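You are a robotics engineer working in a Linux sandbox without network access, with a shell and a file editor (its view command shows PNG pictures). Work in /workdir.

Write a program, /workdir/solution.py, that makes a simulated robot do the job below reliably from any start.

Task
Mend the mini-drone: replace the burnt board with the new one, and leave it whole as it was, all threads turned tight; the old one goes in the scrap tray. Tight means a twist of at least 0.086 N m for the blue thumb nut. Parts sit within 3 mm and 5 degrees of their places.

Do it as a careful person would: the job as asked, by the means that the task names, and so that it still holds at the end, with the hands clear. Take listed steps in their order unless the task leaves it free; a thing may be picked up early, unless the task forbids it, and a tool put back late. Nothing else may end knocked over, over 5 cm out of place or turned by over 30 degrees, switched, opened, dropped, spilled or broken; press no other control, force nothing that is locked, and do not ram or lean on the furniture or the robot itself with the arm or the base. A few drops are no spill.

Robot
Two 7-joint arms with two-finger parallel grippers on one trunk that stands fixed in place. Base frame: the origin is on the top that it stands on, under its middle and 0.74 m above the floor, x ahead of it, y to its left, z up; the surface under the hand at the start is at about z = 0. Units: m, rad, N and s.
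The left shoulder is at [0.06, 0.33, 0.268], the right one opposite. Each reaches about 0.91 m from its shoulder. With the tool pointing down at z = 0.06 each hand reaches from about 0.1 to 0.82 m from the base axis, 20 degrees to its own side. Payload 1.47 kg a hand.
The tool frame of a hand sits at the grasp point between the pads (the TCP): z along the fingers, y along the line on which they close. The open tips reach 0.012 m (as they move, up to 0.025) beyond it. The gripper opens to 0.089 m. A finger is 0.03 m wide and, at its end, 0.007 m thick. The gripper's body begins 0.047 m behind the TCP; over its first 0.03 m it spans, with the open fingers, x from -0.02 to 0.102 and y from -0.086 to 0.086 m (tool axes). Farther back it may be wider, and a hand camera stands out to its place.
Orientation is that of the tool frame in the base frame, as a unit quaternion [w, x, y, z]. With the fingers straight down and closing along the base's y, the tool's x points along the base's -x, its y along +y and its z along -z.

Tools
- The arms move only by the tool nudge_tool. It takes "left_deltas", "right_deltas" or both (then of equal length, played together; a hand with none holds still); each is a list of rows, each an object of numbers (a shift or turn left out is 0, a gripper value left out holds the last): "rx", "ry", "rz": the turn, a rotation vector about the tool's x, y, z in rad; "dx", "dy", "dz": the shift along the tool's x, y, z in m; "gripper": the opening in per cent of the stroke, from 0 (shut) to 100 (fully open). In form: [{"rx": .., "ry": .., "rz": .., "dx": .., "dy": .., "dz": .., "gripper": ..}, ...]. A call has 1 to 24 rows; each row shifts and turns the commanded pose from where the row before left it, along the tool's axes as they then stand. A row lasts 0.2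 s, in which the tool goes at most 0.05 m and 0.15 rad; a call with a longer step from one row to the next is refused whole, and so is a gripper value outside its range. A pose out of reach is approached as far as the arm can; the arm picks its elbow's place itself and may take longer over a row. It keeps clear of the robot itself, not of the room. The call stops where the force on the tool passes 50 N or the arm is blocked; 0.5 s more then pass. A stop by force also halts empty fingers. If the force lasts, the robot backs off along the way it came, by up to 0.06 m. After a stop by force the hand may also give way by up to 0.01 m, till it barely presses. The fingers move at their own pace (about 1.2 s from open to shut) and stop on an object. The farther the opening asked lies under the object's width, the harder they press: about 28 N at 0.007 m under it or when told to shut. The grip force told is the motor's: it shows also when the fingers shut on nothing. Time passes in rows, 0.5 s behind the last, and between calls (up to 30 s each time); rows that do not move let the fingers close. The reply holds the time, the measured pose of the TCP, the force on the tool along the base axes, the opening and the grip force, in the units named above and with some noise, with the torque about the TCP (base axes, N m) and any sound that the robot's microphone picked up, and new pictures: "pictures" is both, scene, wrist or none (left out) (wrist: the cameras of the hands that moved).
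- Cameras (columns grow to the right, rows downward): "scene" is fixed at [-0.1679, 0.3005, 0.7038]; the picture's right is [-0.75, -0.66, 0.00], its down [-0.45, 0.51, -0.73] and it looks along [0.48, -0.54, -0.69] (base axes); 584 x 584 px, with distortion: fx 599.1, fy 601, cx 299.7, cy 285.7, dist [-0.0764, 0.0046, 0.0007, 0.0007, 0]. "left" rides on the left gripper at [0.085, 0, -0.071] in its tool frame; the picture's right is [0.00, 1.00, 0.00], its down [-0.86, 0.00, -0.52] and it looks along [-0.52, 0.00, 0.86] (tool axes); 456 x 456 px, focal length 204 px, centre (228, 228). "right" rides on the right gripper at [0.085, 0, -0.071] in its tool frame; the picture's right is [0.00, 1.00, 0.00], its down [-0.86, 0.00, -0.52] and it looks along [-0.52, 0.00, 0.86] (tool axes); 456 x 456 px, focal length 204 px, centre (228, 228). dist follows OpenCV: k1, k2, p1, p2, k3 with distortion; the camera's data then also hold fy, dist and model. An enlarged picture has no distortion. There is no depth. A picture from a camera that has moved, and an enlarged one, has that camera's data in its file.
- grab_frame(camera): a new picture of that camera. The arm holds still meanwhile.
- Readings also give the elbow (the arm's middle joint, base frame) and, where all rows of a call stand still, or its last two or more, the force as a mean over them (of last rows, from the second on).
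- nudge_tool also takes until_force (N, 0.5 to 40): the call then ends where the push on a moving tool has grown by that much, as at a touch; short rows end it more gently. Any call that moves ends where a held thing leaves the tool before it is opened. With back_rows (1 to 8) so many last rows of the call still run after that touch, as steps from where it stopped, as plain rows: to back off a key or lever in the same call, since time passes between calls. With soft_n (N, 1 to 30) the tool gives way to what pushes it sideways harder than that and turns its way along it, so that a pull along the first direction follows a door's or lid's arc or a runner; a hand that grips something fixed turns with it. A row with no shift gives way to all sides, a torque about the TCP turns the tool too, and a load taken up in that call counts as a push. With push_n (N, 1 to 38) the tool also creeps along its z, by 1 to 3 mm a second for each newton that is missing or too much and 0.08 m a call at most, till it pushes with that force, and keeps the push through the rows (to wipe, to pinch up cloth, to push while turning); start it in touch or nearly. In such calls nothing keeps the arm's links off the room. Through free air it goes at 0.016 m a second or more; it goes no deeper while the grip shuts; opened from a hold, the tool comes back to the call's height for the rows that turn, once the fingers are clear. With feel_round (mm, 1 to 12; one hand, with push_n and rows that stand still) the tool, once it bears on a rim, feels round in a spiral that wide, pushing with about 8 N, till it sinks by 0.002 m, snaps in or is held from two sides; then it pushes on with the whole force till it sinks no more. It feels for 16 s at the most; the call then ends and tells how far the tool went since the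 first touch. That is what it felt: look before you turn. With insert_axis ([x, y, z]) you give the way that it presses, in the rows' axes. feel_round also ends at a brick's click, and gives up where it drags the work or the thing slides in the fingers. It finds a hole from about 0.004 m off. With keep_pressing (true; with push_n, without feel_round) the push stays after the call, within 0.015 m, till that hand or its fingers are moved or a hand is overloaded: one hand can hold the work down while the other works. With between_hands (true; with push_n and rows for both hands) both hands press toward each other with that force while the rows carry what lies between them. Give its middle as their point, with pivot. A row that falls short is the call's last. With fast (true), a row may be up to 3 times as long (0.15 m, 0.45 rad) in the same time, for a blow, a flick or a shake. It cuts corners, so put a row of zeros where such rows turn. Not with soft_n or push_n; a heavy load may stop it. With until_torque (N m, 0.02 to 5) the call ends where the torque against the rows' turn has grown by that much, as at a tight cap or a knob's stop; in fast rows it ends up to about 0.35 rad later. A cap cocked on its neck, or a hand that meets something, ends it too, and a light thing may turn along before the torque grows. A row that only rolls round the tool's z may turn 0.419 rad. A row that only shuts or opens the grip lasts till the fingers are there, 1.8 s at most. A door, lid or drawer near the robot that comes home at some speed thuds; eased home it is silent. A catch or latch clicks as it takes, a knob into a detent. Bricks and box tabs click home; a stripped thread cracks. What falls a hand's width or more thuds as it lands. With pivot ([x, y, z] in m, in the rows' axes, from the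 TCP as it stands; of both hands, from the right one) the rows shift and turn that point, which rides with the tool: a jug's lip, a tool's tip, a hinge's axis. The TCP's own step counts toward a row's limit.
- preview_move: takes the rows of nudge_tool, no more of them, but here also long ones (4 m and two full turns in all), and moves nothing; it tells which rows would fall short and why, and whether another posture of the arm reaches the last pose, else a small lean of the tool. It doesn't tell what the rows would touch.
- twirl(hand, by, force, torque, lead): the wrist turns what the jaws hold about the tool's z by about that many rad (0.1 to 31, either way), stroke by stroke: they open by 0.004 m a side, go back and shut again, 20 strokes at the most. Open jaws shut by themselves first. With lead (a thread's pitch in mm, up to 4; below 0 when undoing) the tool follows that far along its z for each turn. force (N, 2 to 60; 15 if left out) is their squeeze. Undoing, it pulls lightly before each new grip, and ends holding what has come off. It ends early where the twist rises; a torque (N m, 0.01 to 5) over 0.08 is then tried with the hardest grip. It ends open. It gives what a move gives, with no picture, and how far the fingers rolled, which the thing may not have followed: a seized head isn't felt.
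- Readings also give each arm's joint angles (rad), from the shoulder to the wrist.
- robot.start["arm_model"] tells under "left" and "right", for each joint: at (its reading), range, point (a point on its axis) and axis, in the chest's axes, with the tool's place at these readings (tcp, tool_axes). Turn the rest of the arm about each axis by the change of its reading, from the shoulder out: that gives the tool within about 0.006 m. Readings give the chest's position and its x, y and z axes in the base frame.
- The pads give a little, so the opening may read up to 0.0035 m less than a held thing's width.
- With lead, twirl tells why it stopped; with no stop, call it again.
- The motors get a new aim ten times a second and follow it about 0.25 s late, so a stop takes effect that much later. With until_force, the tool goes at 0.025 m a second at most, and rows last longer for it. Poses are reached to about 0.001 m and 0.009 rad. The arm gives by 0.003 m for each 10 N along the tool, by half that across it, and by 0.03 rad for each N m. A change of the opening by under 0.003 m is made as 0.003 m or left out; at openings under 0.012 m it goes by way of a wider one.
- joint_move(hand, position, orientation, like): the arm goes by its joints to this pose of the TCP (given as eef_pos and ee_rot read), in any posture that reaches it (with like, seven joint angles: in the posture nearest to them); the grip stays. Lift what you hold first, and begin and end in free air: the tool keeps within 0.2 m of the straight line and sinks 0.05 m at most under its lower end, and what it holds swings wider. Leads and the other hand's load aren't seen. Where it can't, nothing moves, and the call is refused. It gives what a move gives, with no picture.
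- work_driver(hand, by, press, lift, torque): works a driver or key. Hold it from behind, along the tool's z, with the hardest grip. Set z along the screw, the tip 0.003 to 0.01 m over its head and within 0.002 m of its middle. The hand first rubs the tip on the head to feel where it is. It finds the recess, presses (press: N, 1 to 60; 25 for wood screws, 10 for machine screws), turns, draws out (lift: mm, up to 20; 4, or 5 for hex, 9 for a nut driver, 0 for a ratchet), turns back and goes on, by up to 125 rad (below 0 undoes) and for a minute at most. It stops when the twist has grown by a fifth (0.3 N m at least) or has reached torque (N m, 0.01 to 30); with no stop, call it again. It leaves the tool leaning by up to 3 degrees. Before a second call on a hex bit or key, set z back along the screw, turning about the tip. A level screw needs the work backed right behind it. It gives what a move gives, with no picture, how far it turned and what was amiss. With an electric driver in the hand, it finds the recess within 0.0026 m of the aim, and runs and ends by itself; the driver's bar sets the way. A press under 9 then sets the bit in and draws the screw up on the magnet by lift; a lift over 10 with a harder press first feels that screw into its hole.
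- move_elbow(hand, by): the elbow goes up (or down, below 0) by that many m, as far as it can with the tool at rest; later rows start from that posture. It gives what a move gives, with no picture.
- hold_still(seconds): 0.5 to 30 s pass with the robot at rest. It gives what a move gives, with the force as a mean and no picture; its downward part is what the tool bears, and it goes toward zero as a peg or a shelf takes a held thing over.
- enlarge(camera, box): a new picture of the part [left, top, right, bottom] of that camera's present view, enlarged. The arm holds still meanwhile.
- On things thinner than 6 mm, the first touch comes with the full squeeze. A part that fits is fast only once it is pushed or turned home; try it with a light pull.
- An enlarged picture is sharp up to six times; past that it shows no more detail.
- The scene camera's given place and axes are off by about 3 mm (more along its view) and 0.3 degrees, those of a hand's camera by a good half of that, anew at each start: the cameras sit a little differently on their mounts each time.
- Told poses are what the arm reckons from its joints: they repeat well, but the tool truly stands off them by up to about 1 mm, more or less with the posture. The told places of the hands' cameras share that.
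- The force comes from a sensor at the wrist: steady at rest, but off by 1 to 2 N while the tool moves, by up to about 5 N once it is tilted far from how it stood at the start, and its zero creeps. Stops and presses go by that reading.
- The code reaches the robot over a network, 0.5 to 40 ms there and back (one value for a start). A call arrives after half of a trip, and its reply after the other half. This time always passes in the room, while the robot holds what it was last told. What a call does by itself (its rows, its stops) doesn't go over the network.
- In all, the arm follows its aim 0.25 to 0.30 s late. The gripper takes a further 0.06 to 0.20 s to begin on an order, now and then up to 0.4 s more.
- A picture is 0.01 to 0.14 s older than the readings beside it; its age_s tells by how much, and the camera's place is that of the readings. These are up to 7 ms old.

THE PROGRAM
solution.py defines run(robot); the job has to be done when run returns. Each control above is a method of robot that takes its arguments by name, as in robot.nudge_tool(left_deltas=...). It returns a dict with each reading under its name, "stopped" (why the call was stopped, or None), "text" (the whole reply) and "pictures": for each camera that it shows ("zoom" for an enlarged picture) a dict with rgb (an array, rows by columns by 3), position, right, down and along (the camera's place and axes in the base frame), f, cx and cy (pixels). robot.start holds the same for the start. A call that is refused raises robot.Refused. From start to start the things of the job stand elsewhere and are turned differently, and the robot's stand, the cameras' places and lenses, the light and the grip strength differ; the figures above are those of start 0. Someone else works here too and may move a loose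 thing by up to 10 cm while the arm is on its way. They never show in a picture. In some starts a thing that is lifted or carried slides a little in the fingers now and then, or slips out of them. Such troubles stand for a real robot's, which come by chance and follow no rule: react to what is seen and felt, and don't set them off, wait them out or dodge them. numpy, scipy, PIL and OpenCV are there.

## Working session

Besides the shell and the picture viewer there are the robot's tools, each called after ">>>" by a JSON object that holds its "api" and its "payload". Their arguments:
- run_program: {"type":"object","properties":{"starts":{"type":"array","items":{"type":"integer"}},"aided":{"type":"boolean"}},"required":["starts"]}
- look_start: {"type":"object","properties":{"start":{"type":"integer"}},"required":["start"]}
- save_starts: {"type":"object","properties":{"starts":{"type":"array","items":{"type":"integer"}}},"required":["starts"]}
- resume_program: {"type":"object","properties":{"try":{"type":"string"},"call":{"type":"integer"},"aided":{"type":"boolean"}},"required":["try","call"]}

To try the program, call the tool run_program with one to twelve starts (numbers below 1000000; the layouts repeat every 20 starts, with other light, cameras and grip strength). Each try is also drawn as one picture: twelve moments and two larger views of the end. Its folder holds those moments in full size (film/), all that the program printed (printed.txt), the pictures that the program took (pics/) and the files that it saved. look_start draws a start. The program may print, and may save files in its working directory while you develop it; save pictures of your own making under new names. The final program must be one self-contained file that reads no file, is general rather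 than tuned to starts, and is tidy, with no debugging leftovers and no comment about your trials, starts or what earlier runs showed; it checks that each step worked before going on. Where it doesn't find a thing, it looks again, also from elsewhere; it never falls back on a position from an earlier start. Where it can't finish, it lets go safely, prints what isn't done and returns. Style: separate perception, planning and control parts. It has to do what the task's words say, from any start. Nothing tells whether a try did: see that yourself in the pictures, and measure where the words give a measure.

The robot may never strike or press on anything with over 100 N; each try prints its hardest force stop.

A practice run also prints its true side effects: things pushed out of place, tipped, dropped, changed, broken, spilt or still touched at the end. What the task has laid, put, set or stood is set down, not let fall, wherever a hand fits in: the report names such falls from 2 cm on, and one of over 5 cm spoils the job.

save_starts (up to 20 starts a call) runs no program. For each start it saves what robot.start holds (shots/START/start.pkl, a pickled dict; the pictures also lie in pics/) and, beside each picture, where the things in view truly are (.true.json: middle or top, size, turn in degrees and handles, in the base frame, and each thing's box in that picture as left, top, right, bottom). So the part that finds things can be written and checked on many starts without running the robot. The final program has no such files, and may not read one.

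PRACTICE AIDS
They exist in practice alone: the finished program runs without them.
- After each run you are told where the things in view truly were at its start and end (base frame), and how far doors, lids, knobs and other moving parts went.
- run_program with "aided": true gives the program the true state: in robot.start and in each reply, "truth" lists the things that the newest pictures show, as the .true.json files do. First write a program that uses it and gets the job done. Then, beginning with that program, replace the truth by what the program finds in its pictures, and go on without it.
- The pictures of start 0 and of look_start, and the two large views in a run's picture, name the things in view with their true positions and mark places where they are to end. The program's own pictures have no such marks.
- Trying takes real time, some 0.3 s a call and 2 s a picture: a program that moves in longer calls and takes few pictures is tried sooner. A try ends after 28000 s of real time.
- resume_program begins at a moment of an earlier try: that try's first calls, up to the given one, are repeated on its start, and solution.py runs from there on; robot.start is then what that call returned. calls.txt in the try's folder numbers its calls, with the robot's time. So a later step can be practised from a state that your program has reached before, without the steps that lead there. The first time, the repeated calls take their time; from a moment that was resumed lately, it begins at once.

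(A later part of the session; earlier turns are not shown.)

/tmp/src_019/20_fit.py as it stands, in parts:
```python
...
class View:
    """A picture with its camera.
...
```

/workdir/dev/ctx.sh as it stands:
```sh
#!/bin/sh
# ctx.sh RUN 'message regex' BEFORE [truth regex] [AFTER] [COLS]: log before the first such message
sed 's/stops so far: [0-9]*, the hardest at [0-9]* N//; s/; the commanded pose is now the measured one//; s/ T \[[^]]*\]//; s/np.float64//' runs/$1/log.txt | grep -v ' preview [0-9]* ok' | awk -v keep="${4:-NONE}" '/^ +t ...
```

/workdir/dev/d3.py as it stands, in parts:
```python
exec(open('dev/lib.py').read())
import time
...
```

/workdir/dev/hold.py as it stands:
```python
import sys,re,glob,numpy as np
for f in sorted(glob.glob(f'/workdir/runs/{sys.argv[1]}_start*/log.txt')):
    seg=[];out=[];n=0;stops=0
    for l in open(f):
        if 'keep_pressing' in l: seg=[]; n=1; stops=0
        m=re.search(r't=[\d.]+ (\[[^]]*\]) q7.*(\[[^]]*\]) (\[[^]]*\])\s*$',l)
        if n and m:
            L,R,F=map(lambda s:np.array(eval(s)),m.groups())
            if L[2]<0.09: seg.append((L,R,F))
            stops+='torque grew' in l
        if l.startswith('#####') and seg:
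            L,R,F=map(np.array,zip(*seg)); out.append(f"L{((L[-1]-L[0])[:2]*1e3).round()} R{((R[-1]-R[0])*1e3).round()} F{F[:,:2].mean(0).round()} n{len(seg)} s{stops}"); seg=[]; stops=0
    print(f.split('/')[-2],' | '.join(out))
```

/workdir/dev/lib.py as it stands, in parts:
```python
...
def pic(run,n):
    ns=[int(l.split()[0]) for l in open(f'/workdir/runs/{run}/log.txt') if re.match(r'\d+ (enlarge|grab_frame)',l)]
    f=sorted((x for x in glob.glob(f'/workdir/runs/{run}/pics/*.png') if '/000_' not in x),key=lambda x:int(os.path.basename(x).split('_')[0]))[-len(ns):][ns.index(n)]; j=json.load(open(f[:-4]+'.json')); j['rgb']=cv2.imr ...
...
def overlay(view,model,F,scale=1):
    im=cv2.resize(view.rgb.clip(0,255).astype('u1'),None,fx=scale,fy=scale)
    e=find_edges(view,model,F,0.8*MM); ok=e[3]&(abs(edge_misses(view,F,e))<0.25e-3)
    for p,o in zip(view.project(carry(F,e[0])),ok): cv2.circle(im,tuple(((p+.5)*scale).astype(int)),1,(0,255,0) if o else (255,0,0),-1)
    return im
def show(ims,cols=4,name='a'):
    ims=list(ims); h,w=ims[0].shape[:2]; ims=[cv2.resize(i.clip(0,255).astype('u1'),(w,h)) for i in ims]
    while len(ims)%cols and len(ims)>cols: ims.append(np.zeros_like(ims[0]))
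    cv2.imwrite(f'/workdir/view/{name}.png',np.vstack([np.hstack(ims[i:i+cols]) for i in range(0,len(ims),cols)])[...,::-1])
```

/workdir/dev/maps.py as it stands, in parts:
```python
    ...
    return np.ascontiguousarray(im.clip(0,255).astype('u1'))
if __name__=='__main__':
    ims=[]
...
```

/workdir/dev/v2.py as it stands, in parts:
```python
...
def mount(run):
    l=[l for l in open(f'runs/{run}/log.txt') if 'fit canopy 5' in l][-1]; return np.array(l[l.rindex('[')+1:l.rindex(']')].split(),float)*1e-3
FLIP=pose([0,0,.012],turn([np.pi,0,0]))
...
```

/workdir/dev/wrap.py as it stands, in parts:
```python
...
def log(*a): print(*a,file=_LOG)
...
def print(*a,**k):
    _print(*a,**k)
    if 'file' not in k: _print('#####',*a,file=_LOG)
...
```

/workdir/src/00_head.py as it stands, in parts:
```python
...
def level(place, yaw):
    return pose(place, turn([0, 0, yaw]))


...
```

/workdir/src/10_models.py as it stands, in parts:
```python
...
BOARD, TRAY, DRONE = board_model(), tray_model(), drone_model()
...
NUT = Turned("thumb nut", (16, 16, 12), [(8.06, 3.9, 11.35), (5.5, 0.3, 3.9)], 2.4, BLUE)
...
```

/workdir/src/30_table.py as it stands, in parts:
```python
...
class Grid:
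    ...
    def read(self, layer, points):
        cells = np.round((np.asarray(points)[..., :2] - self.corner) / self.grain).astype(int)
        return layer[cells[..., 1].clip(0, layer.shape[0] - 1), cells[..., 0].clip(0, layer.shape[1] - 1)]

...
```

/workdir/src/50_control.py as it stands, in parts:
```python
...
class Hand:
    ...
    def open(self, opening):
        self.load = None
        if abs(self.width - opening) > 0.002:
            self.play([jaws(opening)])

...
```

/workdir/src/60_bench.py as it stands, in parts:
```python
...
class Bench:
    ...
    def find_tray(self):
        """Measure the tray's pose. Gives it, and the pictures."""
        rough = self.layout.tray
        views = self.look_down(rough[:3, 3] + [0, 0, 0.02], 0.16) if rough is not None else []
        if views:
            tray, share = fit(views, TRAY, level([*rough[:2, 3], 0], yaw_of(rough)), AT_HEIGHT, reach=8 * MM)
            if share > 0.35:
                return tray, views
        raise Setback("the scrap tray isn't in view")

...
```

```bash
cd /workdir && awk '/##### done: tighten the first/{f=1} f' runs/020_start12/log.txt | grep -v 'truth' | sed -E 's/F \[[^]]*\] T \[[^]]*\]//' | grep -v -E 'enlarge|^    go|preview [0-9]+ ok' | cut -c1-200 | awk 'NR<=6 || /#####|fit|seat_err|lower/' | head -42
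```

```text
##### done: tighten the first nut
383 move_ 0  {'hand': 'left', 'by': 0.2} t=649.4 [0.2003, -0.1155, 0.1344] q7 2.334 E [0.1003, 0.253, 0.5532] w 0.0256  left hand out of reach, approached as far as the arm can: row 1 [0.3168, -0.0503
384 preview 4 fall short: row 1, 2, 3, 4 (row 1: the arm would meet the other arm; short by 0.013 m and 0.175 rad; another posture of the arm reaches the last pose)
385 preview 5 fall short: row 1, 2, 3, 4, 5 (row 1: the arm would meet the other arm; short by 0.003 m and 0.07 rad; another posture of the arm reaches the last pos
386 preview 6 fall short: row 2, 3, 4, 5, 6 (row 2: the arm would meet the other arm; short by 0.013 m and 0.506 rad; another posture of the arm reaches the last po
387 preview 7 fall short: row 2, 3, 4, 5, 6, 7 (row 2: the arm would meet the other arm; short by 0.007 m and 0.367 rad; another posture of the arm reaches the last
##### tighten the second nut: the second nut is out of reach
    fit canopy 1 from [230.4 -120.6 33.0] y173.2 t0.0 to [231.1 -119.2 33.0] y173.1 t0.0 0.95 
    fit canopy 1 from [231.1 -119.2 33.0] y173.1 t0.0 to [231.1 -119.3 33.0] y173.1 t0.0 0.96 
    fit canopy 2 from [231.1 -119.3 33.0] y173.1 t0.0 to [231.0 -119.3 33.1] y173.2 t0.0 0.84 
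    fit canopy 2 from [231.0 -119.3 33.0] y173.2 t0.0 to [231.0 -119.3 33.0] y173.2 t0.0 0.85 
    fit thumb nut 1 from [262.4 -123.7 57.0] y69.4 t0.0 to [261.7 -122.8 57.0] y72.9 t0.0 0.69 
    fit thumb nut 2 from [261.7 -122.8 57.0] y72.9 t0.0 to [261.6 -122.8 57.2] y35.8 t0.0 0.73 
##### tighten the second nut: the second nut is out of reach
    fit canopy 1 from [230.1 -119.3 33.0] y173.1 t0.0 to [231.2 -119.2 33.0] y173.1 t0.0 0.93 
    fit canopy 1 from [231.2 -119.2 33.0] y173.1 t0.0 to [231.2 -119.2 33.0] y173.1 t0.0 0.96 
    fit canopy 2 from [231.2 -119.2 33.0] y173.1 t0.0 to [231.2 -119.3 33.2] y173.1 t0.0 0.95 
    fit canopy 2 from [231.2 -119.3 33.0] y173.1 t0.0 to [231.1 -119.3 33.0] y173.1 t0.0 0.95 
##### tighten the second nut: the second nut isn't on its stud
    fit thumb nut 2 from [261.1 -122.9 57.0] y180.0 t0.0 to [261.7 -122.8 57.2] y-178.7 t0.0 0.85 
    fit thumb nut 2 from [261.1 -122.9 69.0] y180.0 t180.0 to [262.1 -122.8 73.3] y163.5 t180.0 0.66 
    fit thumb nut 2 from [261.1 -128.9 63.0] y180.0 t90.0 to [262.3 -129.4 67.2] y-175.4 t108.1 0.43 
    fit thumb nut 2 from [265.3 -127.1 63.0] y-135.0 t90.0 to [265.7 -126.8 64.0] y-109.7 t109.8 0.39 
    fit thumb nut 2 from [267.1 -122.9 63.0] y-164.6 t90.0 to [267.1 -122.4 63.9] y-29.6 t108.6 0.47 
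    fit thumb nut 2 from [265.3 -118.7 63.0] y135.0 t90.0 to [265.9 -119.2 64.1] y107.5 t109.3 0.41 
    fit thumb nut 2 from [261.1 -116.9 63.0] y180.0 t90.0 to [262.5 -116.9 67.7] y167.9 t115.3 0.36 
    fit thumb nut 2 from [256.8 -118.7 63.0] y-135.0 t90.0 to [257.1 -118.9 63.8] y-158.5 t69.1 0.42 
    fit thumb nut 2 from [255.1 -122.9 63.0] y-140.4 t90.0 to [255.3 -123.3 64.2] y-151.1 t74.0 0.42 
    fit thumb nut 2 from [256.8 -127.1 63.0] y135.0 t90.0 to [257.3 -127.2 63.8] y158.1 t70.1 0.39 
    fit thumb nut 1 from [261.7 -122.8 57.2] y-178.7 t0.0 to [261.9 -122.8 57.2] y-178.7 t0.0 0.98 
    fit thumb nut 1 from [262.0 -122.8 58.4] y136.3 t0.1 to [261.5 -122.5 57.2] y136.3 t2.0 0.58 
    fit thumb nut 1 from [261.9 -122.8 54.4] y136.3 t0.1 to [261.3 -122.3 57.0] y136.3 t2.2 0.55 
    fit thumb nut 1 from [261.9 -122.8 50.4] y136.3 t0.1 to [262.1 -123.5 47.7] y136.3 t1.5 0.19 
    fit thumb nut 1 from [261.6 -122.5 97.0] y136.2 t2.0 to [261.5 -122.4 96.8] y136.3 t1.0 0.53 
    fit thumb nut 1 from [261.6 -122.5 93.0] y136.2 t2.0 to [261.4 -122.3 96.6] y136.3 t1.2 0.56 
    fit thumb nut 1 from [261.6 -122.5 89.0] y136.2 t2.0 to [261.7 -123.0 87.1] y136.3 t0.9 0.15 
    fit canopy 1 from [232.7 -116.9 33.0] y173.3 t0.0 to [233.1 -118.3 33.0] y173.2 t0.0 0.94 
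    fit canopy 1 from [233.1 -118.3 33.0] y173.2 t0.0 to [233.1 -118.3 33.0] y173.2 t0.0 0.99 
    fit canopy 1 from [233.1 -118.3 33.0] y173.2 t0.0 to [233.1 -118.2 32.7] y173.2 t0.0 0.97 
    fit canopy 1 from [233.1 -118.2 33.0] y173.2 t0.0 to [233.1 -118.3 33.0] y173.2 t0.0 0.98 
    fit thumb nut 1 from [263.5 -122.0 68.0] y114.2 t1.8 to [263.4 -121.7 67.5] y114.2 t0.6 0.57 
    fit thumb nut 1 from [263.5 -122.0 64.0] y114.2 t1.8 to [263.3 -121.5 67.3] y114.2 t0.7 0.56 
```

```bash
cd /workdir && dev/ctx.sh 020_start5 "isn't seen in the tray" 12 NONE 14 | grep -E 'fit|enlarge|###' ; echo; dev/ctx.sh 020_start6 "doesn't go onto" 75 'canopy|frame' 0 150 | grep -E 'lower|check_grip|fit|truth|###' | head -40; echo;  dev/ctx.sh 020_start6 "fingers missed" 18 'nut' 0 150 | grep -v '  go'; echo; dev/ctx.sh 020_start7 "isn't where it was" 6 'nut|frame' 0 150
```

```text
    fit board 2 from [281.4 -327.7 -2.0] y88.6 t16.2 to [281.1 -328.8 3.2] y87.7 t0.9 0.53 
    fit board 2 from [281.2 -329.1 4.0] y86.2 t16.2 to [281.1 -328.8 3.1] y87.7 t0.8 0.54 
    fit board 2 from [281.1 -330.5 10.0] y86.2 t16.2 to [281.0 -328.8 3.2] y87.6 t0.8 0.53 
    fit board 2 from [281.4 -327.7 -2.0] y86.2 t16.2 to [281.1 -328.5 2.1] y87.9 t2.0 0.5 
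    fit board 2 from [281.2 -329.1 4.0] y88.6 t16.2 to [281.1 -328.8 3.1] y87.7 t0.9 0.53 
    fit board 2 from [281.1 -330.5 10.0] y88.6 t16.2 to [281.0 -328.9 3.5] y87.6 t1.0 0.51 
    fit board 2 from [281.4 -327.7 -2.0] y88.6 t16.2 to [281.1 -328.6 2.6] y87.7 t0.5 0.53 
    fit board 2 from [281.2 -329.1 4.0] y86.2 t16.2 to [281.1 -328.8 3.1] y87.7 t0.8 0.53 
    fit board 2 from [281.1 -330.5 10.0] y86.2 t16.2 to [281.0 -328.8 3.1] y87.7 t0.8 0.54 
    fit board 2 from [281.4 -327.7 -2.0] y86.2 t16.2 to [281.1 -328.8 3.1] y87.7 t0.8 0.53 
    fit board 1 from [311.4 -329.7 4.0] y-90.0 t0.0 to [311.3 -330.1 4.0] y-92.4 t0.0 0.11 
    fit board 2 from [311.3 -330.1 4.0] y-92.4 t0.0 to [310.9 -332.0 5.3] y-93.3 t11.3 0.1 
##### scrap the burnt board: the burnt board isn't seen in the tray
198 enlarge {'camera': 'left', 'box': [130, 43, 323, 236]}
200 enlarge {'camera': 'left', 'box': [146, 124, 309, 287]}
    fit tray 2 from [276.6 -349.2 0.0] y87.6 t0.0 to [280.3 -349.2 0.0] y87.4 t0.0 0.56 
    fit board 1 from [281.3 -329.0 4.0] y90.0 t0.0 to [281.3 -329.0 4.0] y87.4 t0.0 0.68 
    fit board 2 from [281.3 -329.0 4.0] y87.4 t0.0 to [281.2 -328.7 3.2] y87.6 t1.0 0.6 
    fit board 2 from [281.1 -330.3 10.0] y87.4 t0.0 to [281.2 -328.7 3.1] y87.6 t0.9 0.59 

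    fit canopy 1 from [337.4 56.1 35.8] y122.7 t0.3 to [339.8 52.5 38.6] y122.7 t2.0 0.58 
    fit canopy 1 from [337.4 56.1 31.8] y122.7 t0.3 to [339.8 52.5 38.6] y122.7 t2.0 0.59 
    check_grip (0.07, array([-0.2282, -0.    , 29.0016]), (0.1))
      truth drone canopy [0.176, -0.103, 0.13] -88.0 0 [0.119, 0.14]
    fit board 1 from [235.0 -100.2 34.1] y180.0 t0.0 to [235.2 -99.9 34.1] y-177.2 t0.0 0.95 
    fit board 1 from [235.2 -99.9 34.1] y-177.2 t0.0 to [235.1 -99.9 33.6] y-177.2 t0.0 0.97 
    fit board 1 from [235.1 -99.9 33.0] y-177.2 t0.0 to [234.9 -99.9 33.0] y-177.2 t0.0 0.97 
    fit plate 1 from [234.9 -99.9 33.0] y-177.2 t0.0 to [234.6 -95.4 33.0] y-168.5 t0.0 0.75 
      truth drone canopy [0.236, -0.095, 0.079] -79.0 0 [0.069, 0.089]
    fit canopy 1 from [234.7 -94.8 68.8] y-168.6 t0.4 to [235.1 -94.7 69.2] y-168.6 t0.2 0.86 
    fit canopy 1 from [234.7 -94.8 64.8] y-168.6 t0.4 to [239.0 -93.9 67.6] y-168.7 t1.6 0.59 
    fit canopy 1 from [234.6 -94.8 60.8] y-168.6 t0.4 to [236.4 -94.9 65.4] y-168.6 t3.2 0.52 
    check_grip (0.15, array([-0.2282, -0.    , 29.0016]), (0.1))
    lower 27.6
    fit canopy 1 from [235.0 -94.7 68.6] y-168.5 t0.4 to [235.3 -94.5 68.8] y-168.6 t0.3 0.88 
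    fit canopy 1 from [235.0 -94.6 64.6] y-168.5 t0.4 to [239.4 -93.8 67.4] y-168.6 t1.6 0.59 
    fit canopy 1 from [235.0 -94.6 60.6] y-168.5 t0.4 to [236.9 -94.7 65.2] y-168.6 t3.0 0.51 
    check_grip (0.12, array([-0.2282, -0.    , 29.0016]), (0.1))
    lower 27.6
    fit canopy 1 from [234.7 -94.8 68.5] y-168.5 t0.4 to [235.0 -94.6 68.7] y-168.6 t0.3 0.89 
    fit canopy 1 from [234.7 -94.7 64.5] y-168.5 t0.4 to [239.2 -93.8 67.4] y-168.6 t1.6 0.6 
    fit canopy 1 from [234.7 -94.7 60.5] y-168.5 t0.4 to [236.4 -94.9 64.9] y-168.5 t3.1 0.51 
    check_grip (0.12, array([-0.2282, -0.    , 29.0016]), (0.1))
    lower 27.7
      truth drone canopy [0.236, -0.095, 0.078] -79.0 0 [0.068, 0.089]
    fit canopy 1 from [234.9 -94.7 68.3] y-168.5 t0.4 to [235.2 -94.5 68.5] y-168.6 t0.3 0.9 
    fit canopy 1 from [234.9 -94.6 64.3] y-168.5 t0.4 to [239.4 -93.7 67.2] y-168.7 t1.6 0.61 
    fit canopy 1 from [234.9 -94.6 60.3] y-168.5 t0.4 to [236.7 -94.7 64.9] y-168.6 t3.1 0.52 
    check_grip (0.13, array([-0.2282, -0.    , 29.0016]), (0.1))
    lower 27.6
      truth drone canopy [0.236, -0.095, 0.079] -79.0 0 [0.069, 0.089]
    fit canopy 1 from [234.9 -95.0 68.5] y-168.9 t0.4 to [235.3 -94.8 68.8] y-169.0 t0.3 0.86 
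    fit canopy 1 from [234.9 -95.0 64.5] y-168.9 t0.4 to [239.3 -94.1 67.3] y-169.1 t1.6 0.59 
    fit canopy 1 from [234.9 -95.0 60.5] y-168.9 t0.4 to [237.5 -94.9 65.7] y-169.0 t2.6 0.52 
    check_grip (0.15, array([-0.2282, -0.    , 29.0016]), (0.1))
    lower 27.7
##### put on the canopy: the canopy doesn't go onto its seat

    fit thumb nut 2 from [320.6 -262.5 6.0] y135.0 t90.0 to [320.6 -262.8 6.7] y159.7 t110.0 0.36 
    fit thumb nut 2 from [324.9 -264.2 6.0] y105.4 t90.0 to [325.1 -264.5 6.3] y-71.2 t106.9 0.42 
    fit thumb nut 2 from [329.1 -262.5 6.0] y45.0 t90.0 to [329.3 -262.3 6.2] y25.7 t107.0 0.38 
    fit thumb nut 2 from [330.9 -258.2 6.0] y90.0 t90.0 to [330.7 -257.9 7.0] y85.7 t114.8 0.33 
    fit thumb nut 2 from [329.1 -254.0 6.0] y135.0 t90.0 to [328.5 -253.8 6.4] y129.7 t71.8 0.33 
    fit thumb nut 2 from [324.9 -252.2 6.0] y129.6 t90.0 to [324.3 -252.3 6.5] y125.0 t76.5 0.43 
    fit thumb nut 2 from [320.6 -254.0 6.0] y45.0 t90.0 to [320.2 -254.5 6.3] y61.2 t74.6 0.36 
329 nudge 6   t=503.5 [0.3248, -0.259, 0.0823] q7 0.281 w 0.026 F [0.11, 0.11, -0.6] 
330 enlarge {'camera': 'left', 'box': [188, 185, 264, 261]}
      truth blue thumb nut [0.204, -0.101, 0.063] 107.0 0 [0.057, 0.069]
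      truth blue thumb nut [0.326, -0.259, 0.006] 133.0 0 [0.0, 0.012]
    fit thumb nut 1 from [325.0 -258.9 0.0] y69.7 t0.0 to [325.2 -258.9 0.0] y69.7 t0.0 0.98 
331 nudge 6   t=505.4 [0.325, -0.2589, 0.041] q7 0.305 w 0.026 F [0.11, 0.17, -0.3] 
332 nudge 10  {'until_force': 3.0} t=507.9 [0.3247, -0.2588, 0.0268] q7 0.311 w 0.026 F [0.2, 0.3, -0.1] 
    held_as [ 0.3034 -0.     26.799 ] -0.1
333 nudge 1 [0]  t=509.3 [0.3253, -0.2584, 0.027] q7 0.309 w 0.0 F [0.2, 0.26, -0.26] 
##### put on the second nut: the fingers missed the second nut

    go [0.2, 0.6, -0.4, 0.0, 0.1, -0.1]
409 enlarge {'camera': 'left', 'box': [189, 186, 265, 262]}
      truth ducted frame [0.267, -0.114, 0.03] -108.0 0 [0.0, 0.061]
      truth blue thumb nut [0.239, -0.105, 0.059] 79.0 0 [0.053, 0.065]
      truth blue thumb nut [0.298, -0.124, 0.063] -39.0 0 [0.057, 0.069]
    fit thumb nut 1 from [301.8 -114.0 57.0] y172.4 t0.0 to [301.6 -113.1 57.0] y172.4 t0.0 0.11 
##### tighten the second nut: the second nut isn't where it was
```

```bash
cd /workdir && grep -B3 -h 'fit tray 2' runs/020_start4/log.txt runs/020_start5/log.txt | grep -E 'enlarge' | head -3; awk '/##### done: tighten the first/{f=1} f' runs/020_start12/log.txt | grep -B12 -m1 "isn't on its stud" | grep enlarge; cat > dev/d5.py <<'EOF'
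exec(open('dev/lib.py').read())
def mount(run):
    l=[l for l in open(f'runs/{run}/log.txt') if 'fit canopy 5' in l][-1]; return np.array(l[l.rindex('[')+1:l.rindex(']')].split(),float)*1e-3
def before(run,msg,k=2,nth=0):
    L=open(f'runs/{run}/log.txt').read().split('\n'); i=[i for i,l in enumerate(L) if msg in l][nth]
    return [View(pic(run,n),mount(run)) for n in [int(l.split()[0]) for l in L[:i] if re.match(r'\d+ enlarge',l)][-k:]]
if __name__=='__main__':
    ims=[overlay(v,TRAY,level([.1795,-.3505,0],np.radians(87.1))) for v in before('020_start4',"tray isn't in view")]
    ims+=[overlay(v,BOARD,level([.2812,-.3288,.0035],np.radians(87.6))) for v in before('020_start5',"isn't seen in the tray")]
    ims+=[overlay(v,NUT,level([.2617,-.1228,.057],0)) for v in before('020_start12',"isn't on its stud")]
    show(ims[::2]+ims[1::2],3)
    d=[]
    for f in glob.glob('runs/0[12][09]_start*/log.txt'):
        for l in open(f):
            m=re.match(r' +fit plate (\d) from \[(.*?)\] y(\S+) .* to \[(.*?)\] y(\S+) \S+ (\S+)',l)
            if m and m.group(4).endswith('33.0') and m.group(2).endswith('33.0'):
                a,b=np.array(m.group(2).split(),float),np.array(m.group(4).split(),float); d.append((np.linalg.norm(a-b),abs((float(m.group(5))-float(m.group(3))+180)%360-180),float(m.group(6))))
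    d=np.array(d); print(len(d),np.percentile(d,[10,50,75,90,95,100],axis=0).T)
EOF
python dev/d5.py; python dev/hold.py 020
```

```text
428 enlarge {'camera': 'left', 'box': [161, 139, 294, 272]}
99 [[0.1  0.22 0.32 0.43 0.5  4.51]
 [0.   0.1  0.45 2.42 2.85 8.7 ]
 [0.72 0.91 0.98 1.   1.   1.  ]]
020_start11 L[0. 0.] R[ 1. -0. -0.] F[-1. -1.] n41 s2 | L[-0.  0.] R[ 0.  0. -0.] F[-1. -1.] n83 s2
020_start12 L[0. 2.] R[ 1.  1. -0.] F[-0. -1.] n41 s2
020_start13 L[ 1. -1.] R[0. 0. 0.] F[-1.  1.] n63 s2 | L[0. 0.] R[0. 0. 0.] F[-1.  1.] n83 s2
020_start14 
020_start15 L[0. 1.] R[-0. -0.  0.] F[ 1. -0.] n41 s2 | L[1. 1.] R[-0.  0.  0.] F[1. 1.] n83 s2
020_start19 L[-0.  0.] R[ 0. -0.  0.] F[-2. -0.] n83 s2 | L[ 1. -1.] R[-0. -0.  0.] F[-1.  0.] n75 s2
020_start4 
020_start5 L[-0. -0.] R[ 0. -0.  0.] F[-2.  1.] n41 s2 | L[0. 0.] R[0. 0. 0.] F[-1.  1.] n87 s2
020_start6 L[1. 0.] R[ 0. -0. -0.] F[-1.  1.] n41 s2 | L[-0. -0.] R[-0.  0. -1.] F[-2.  1.] n87 s2
020_start7 L[-3.  1.] R[  0.  -1. -11.] F[1. 1.] n41 s2 | L[-1. -1.] R[ 1.  0. -1.] F[1. 2.] n83 s2
020_start8 L[-0. -1.] R[ 1. -0. -0.] F[-1.  0.] n41 s2 | L[ 0. -0.] R[-1.  0. -1.] F[-1.  1.] n83 s2
020_start9 
```

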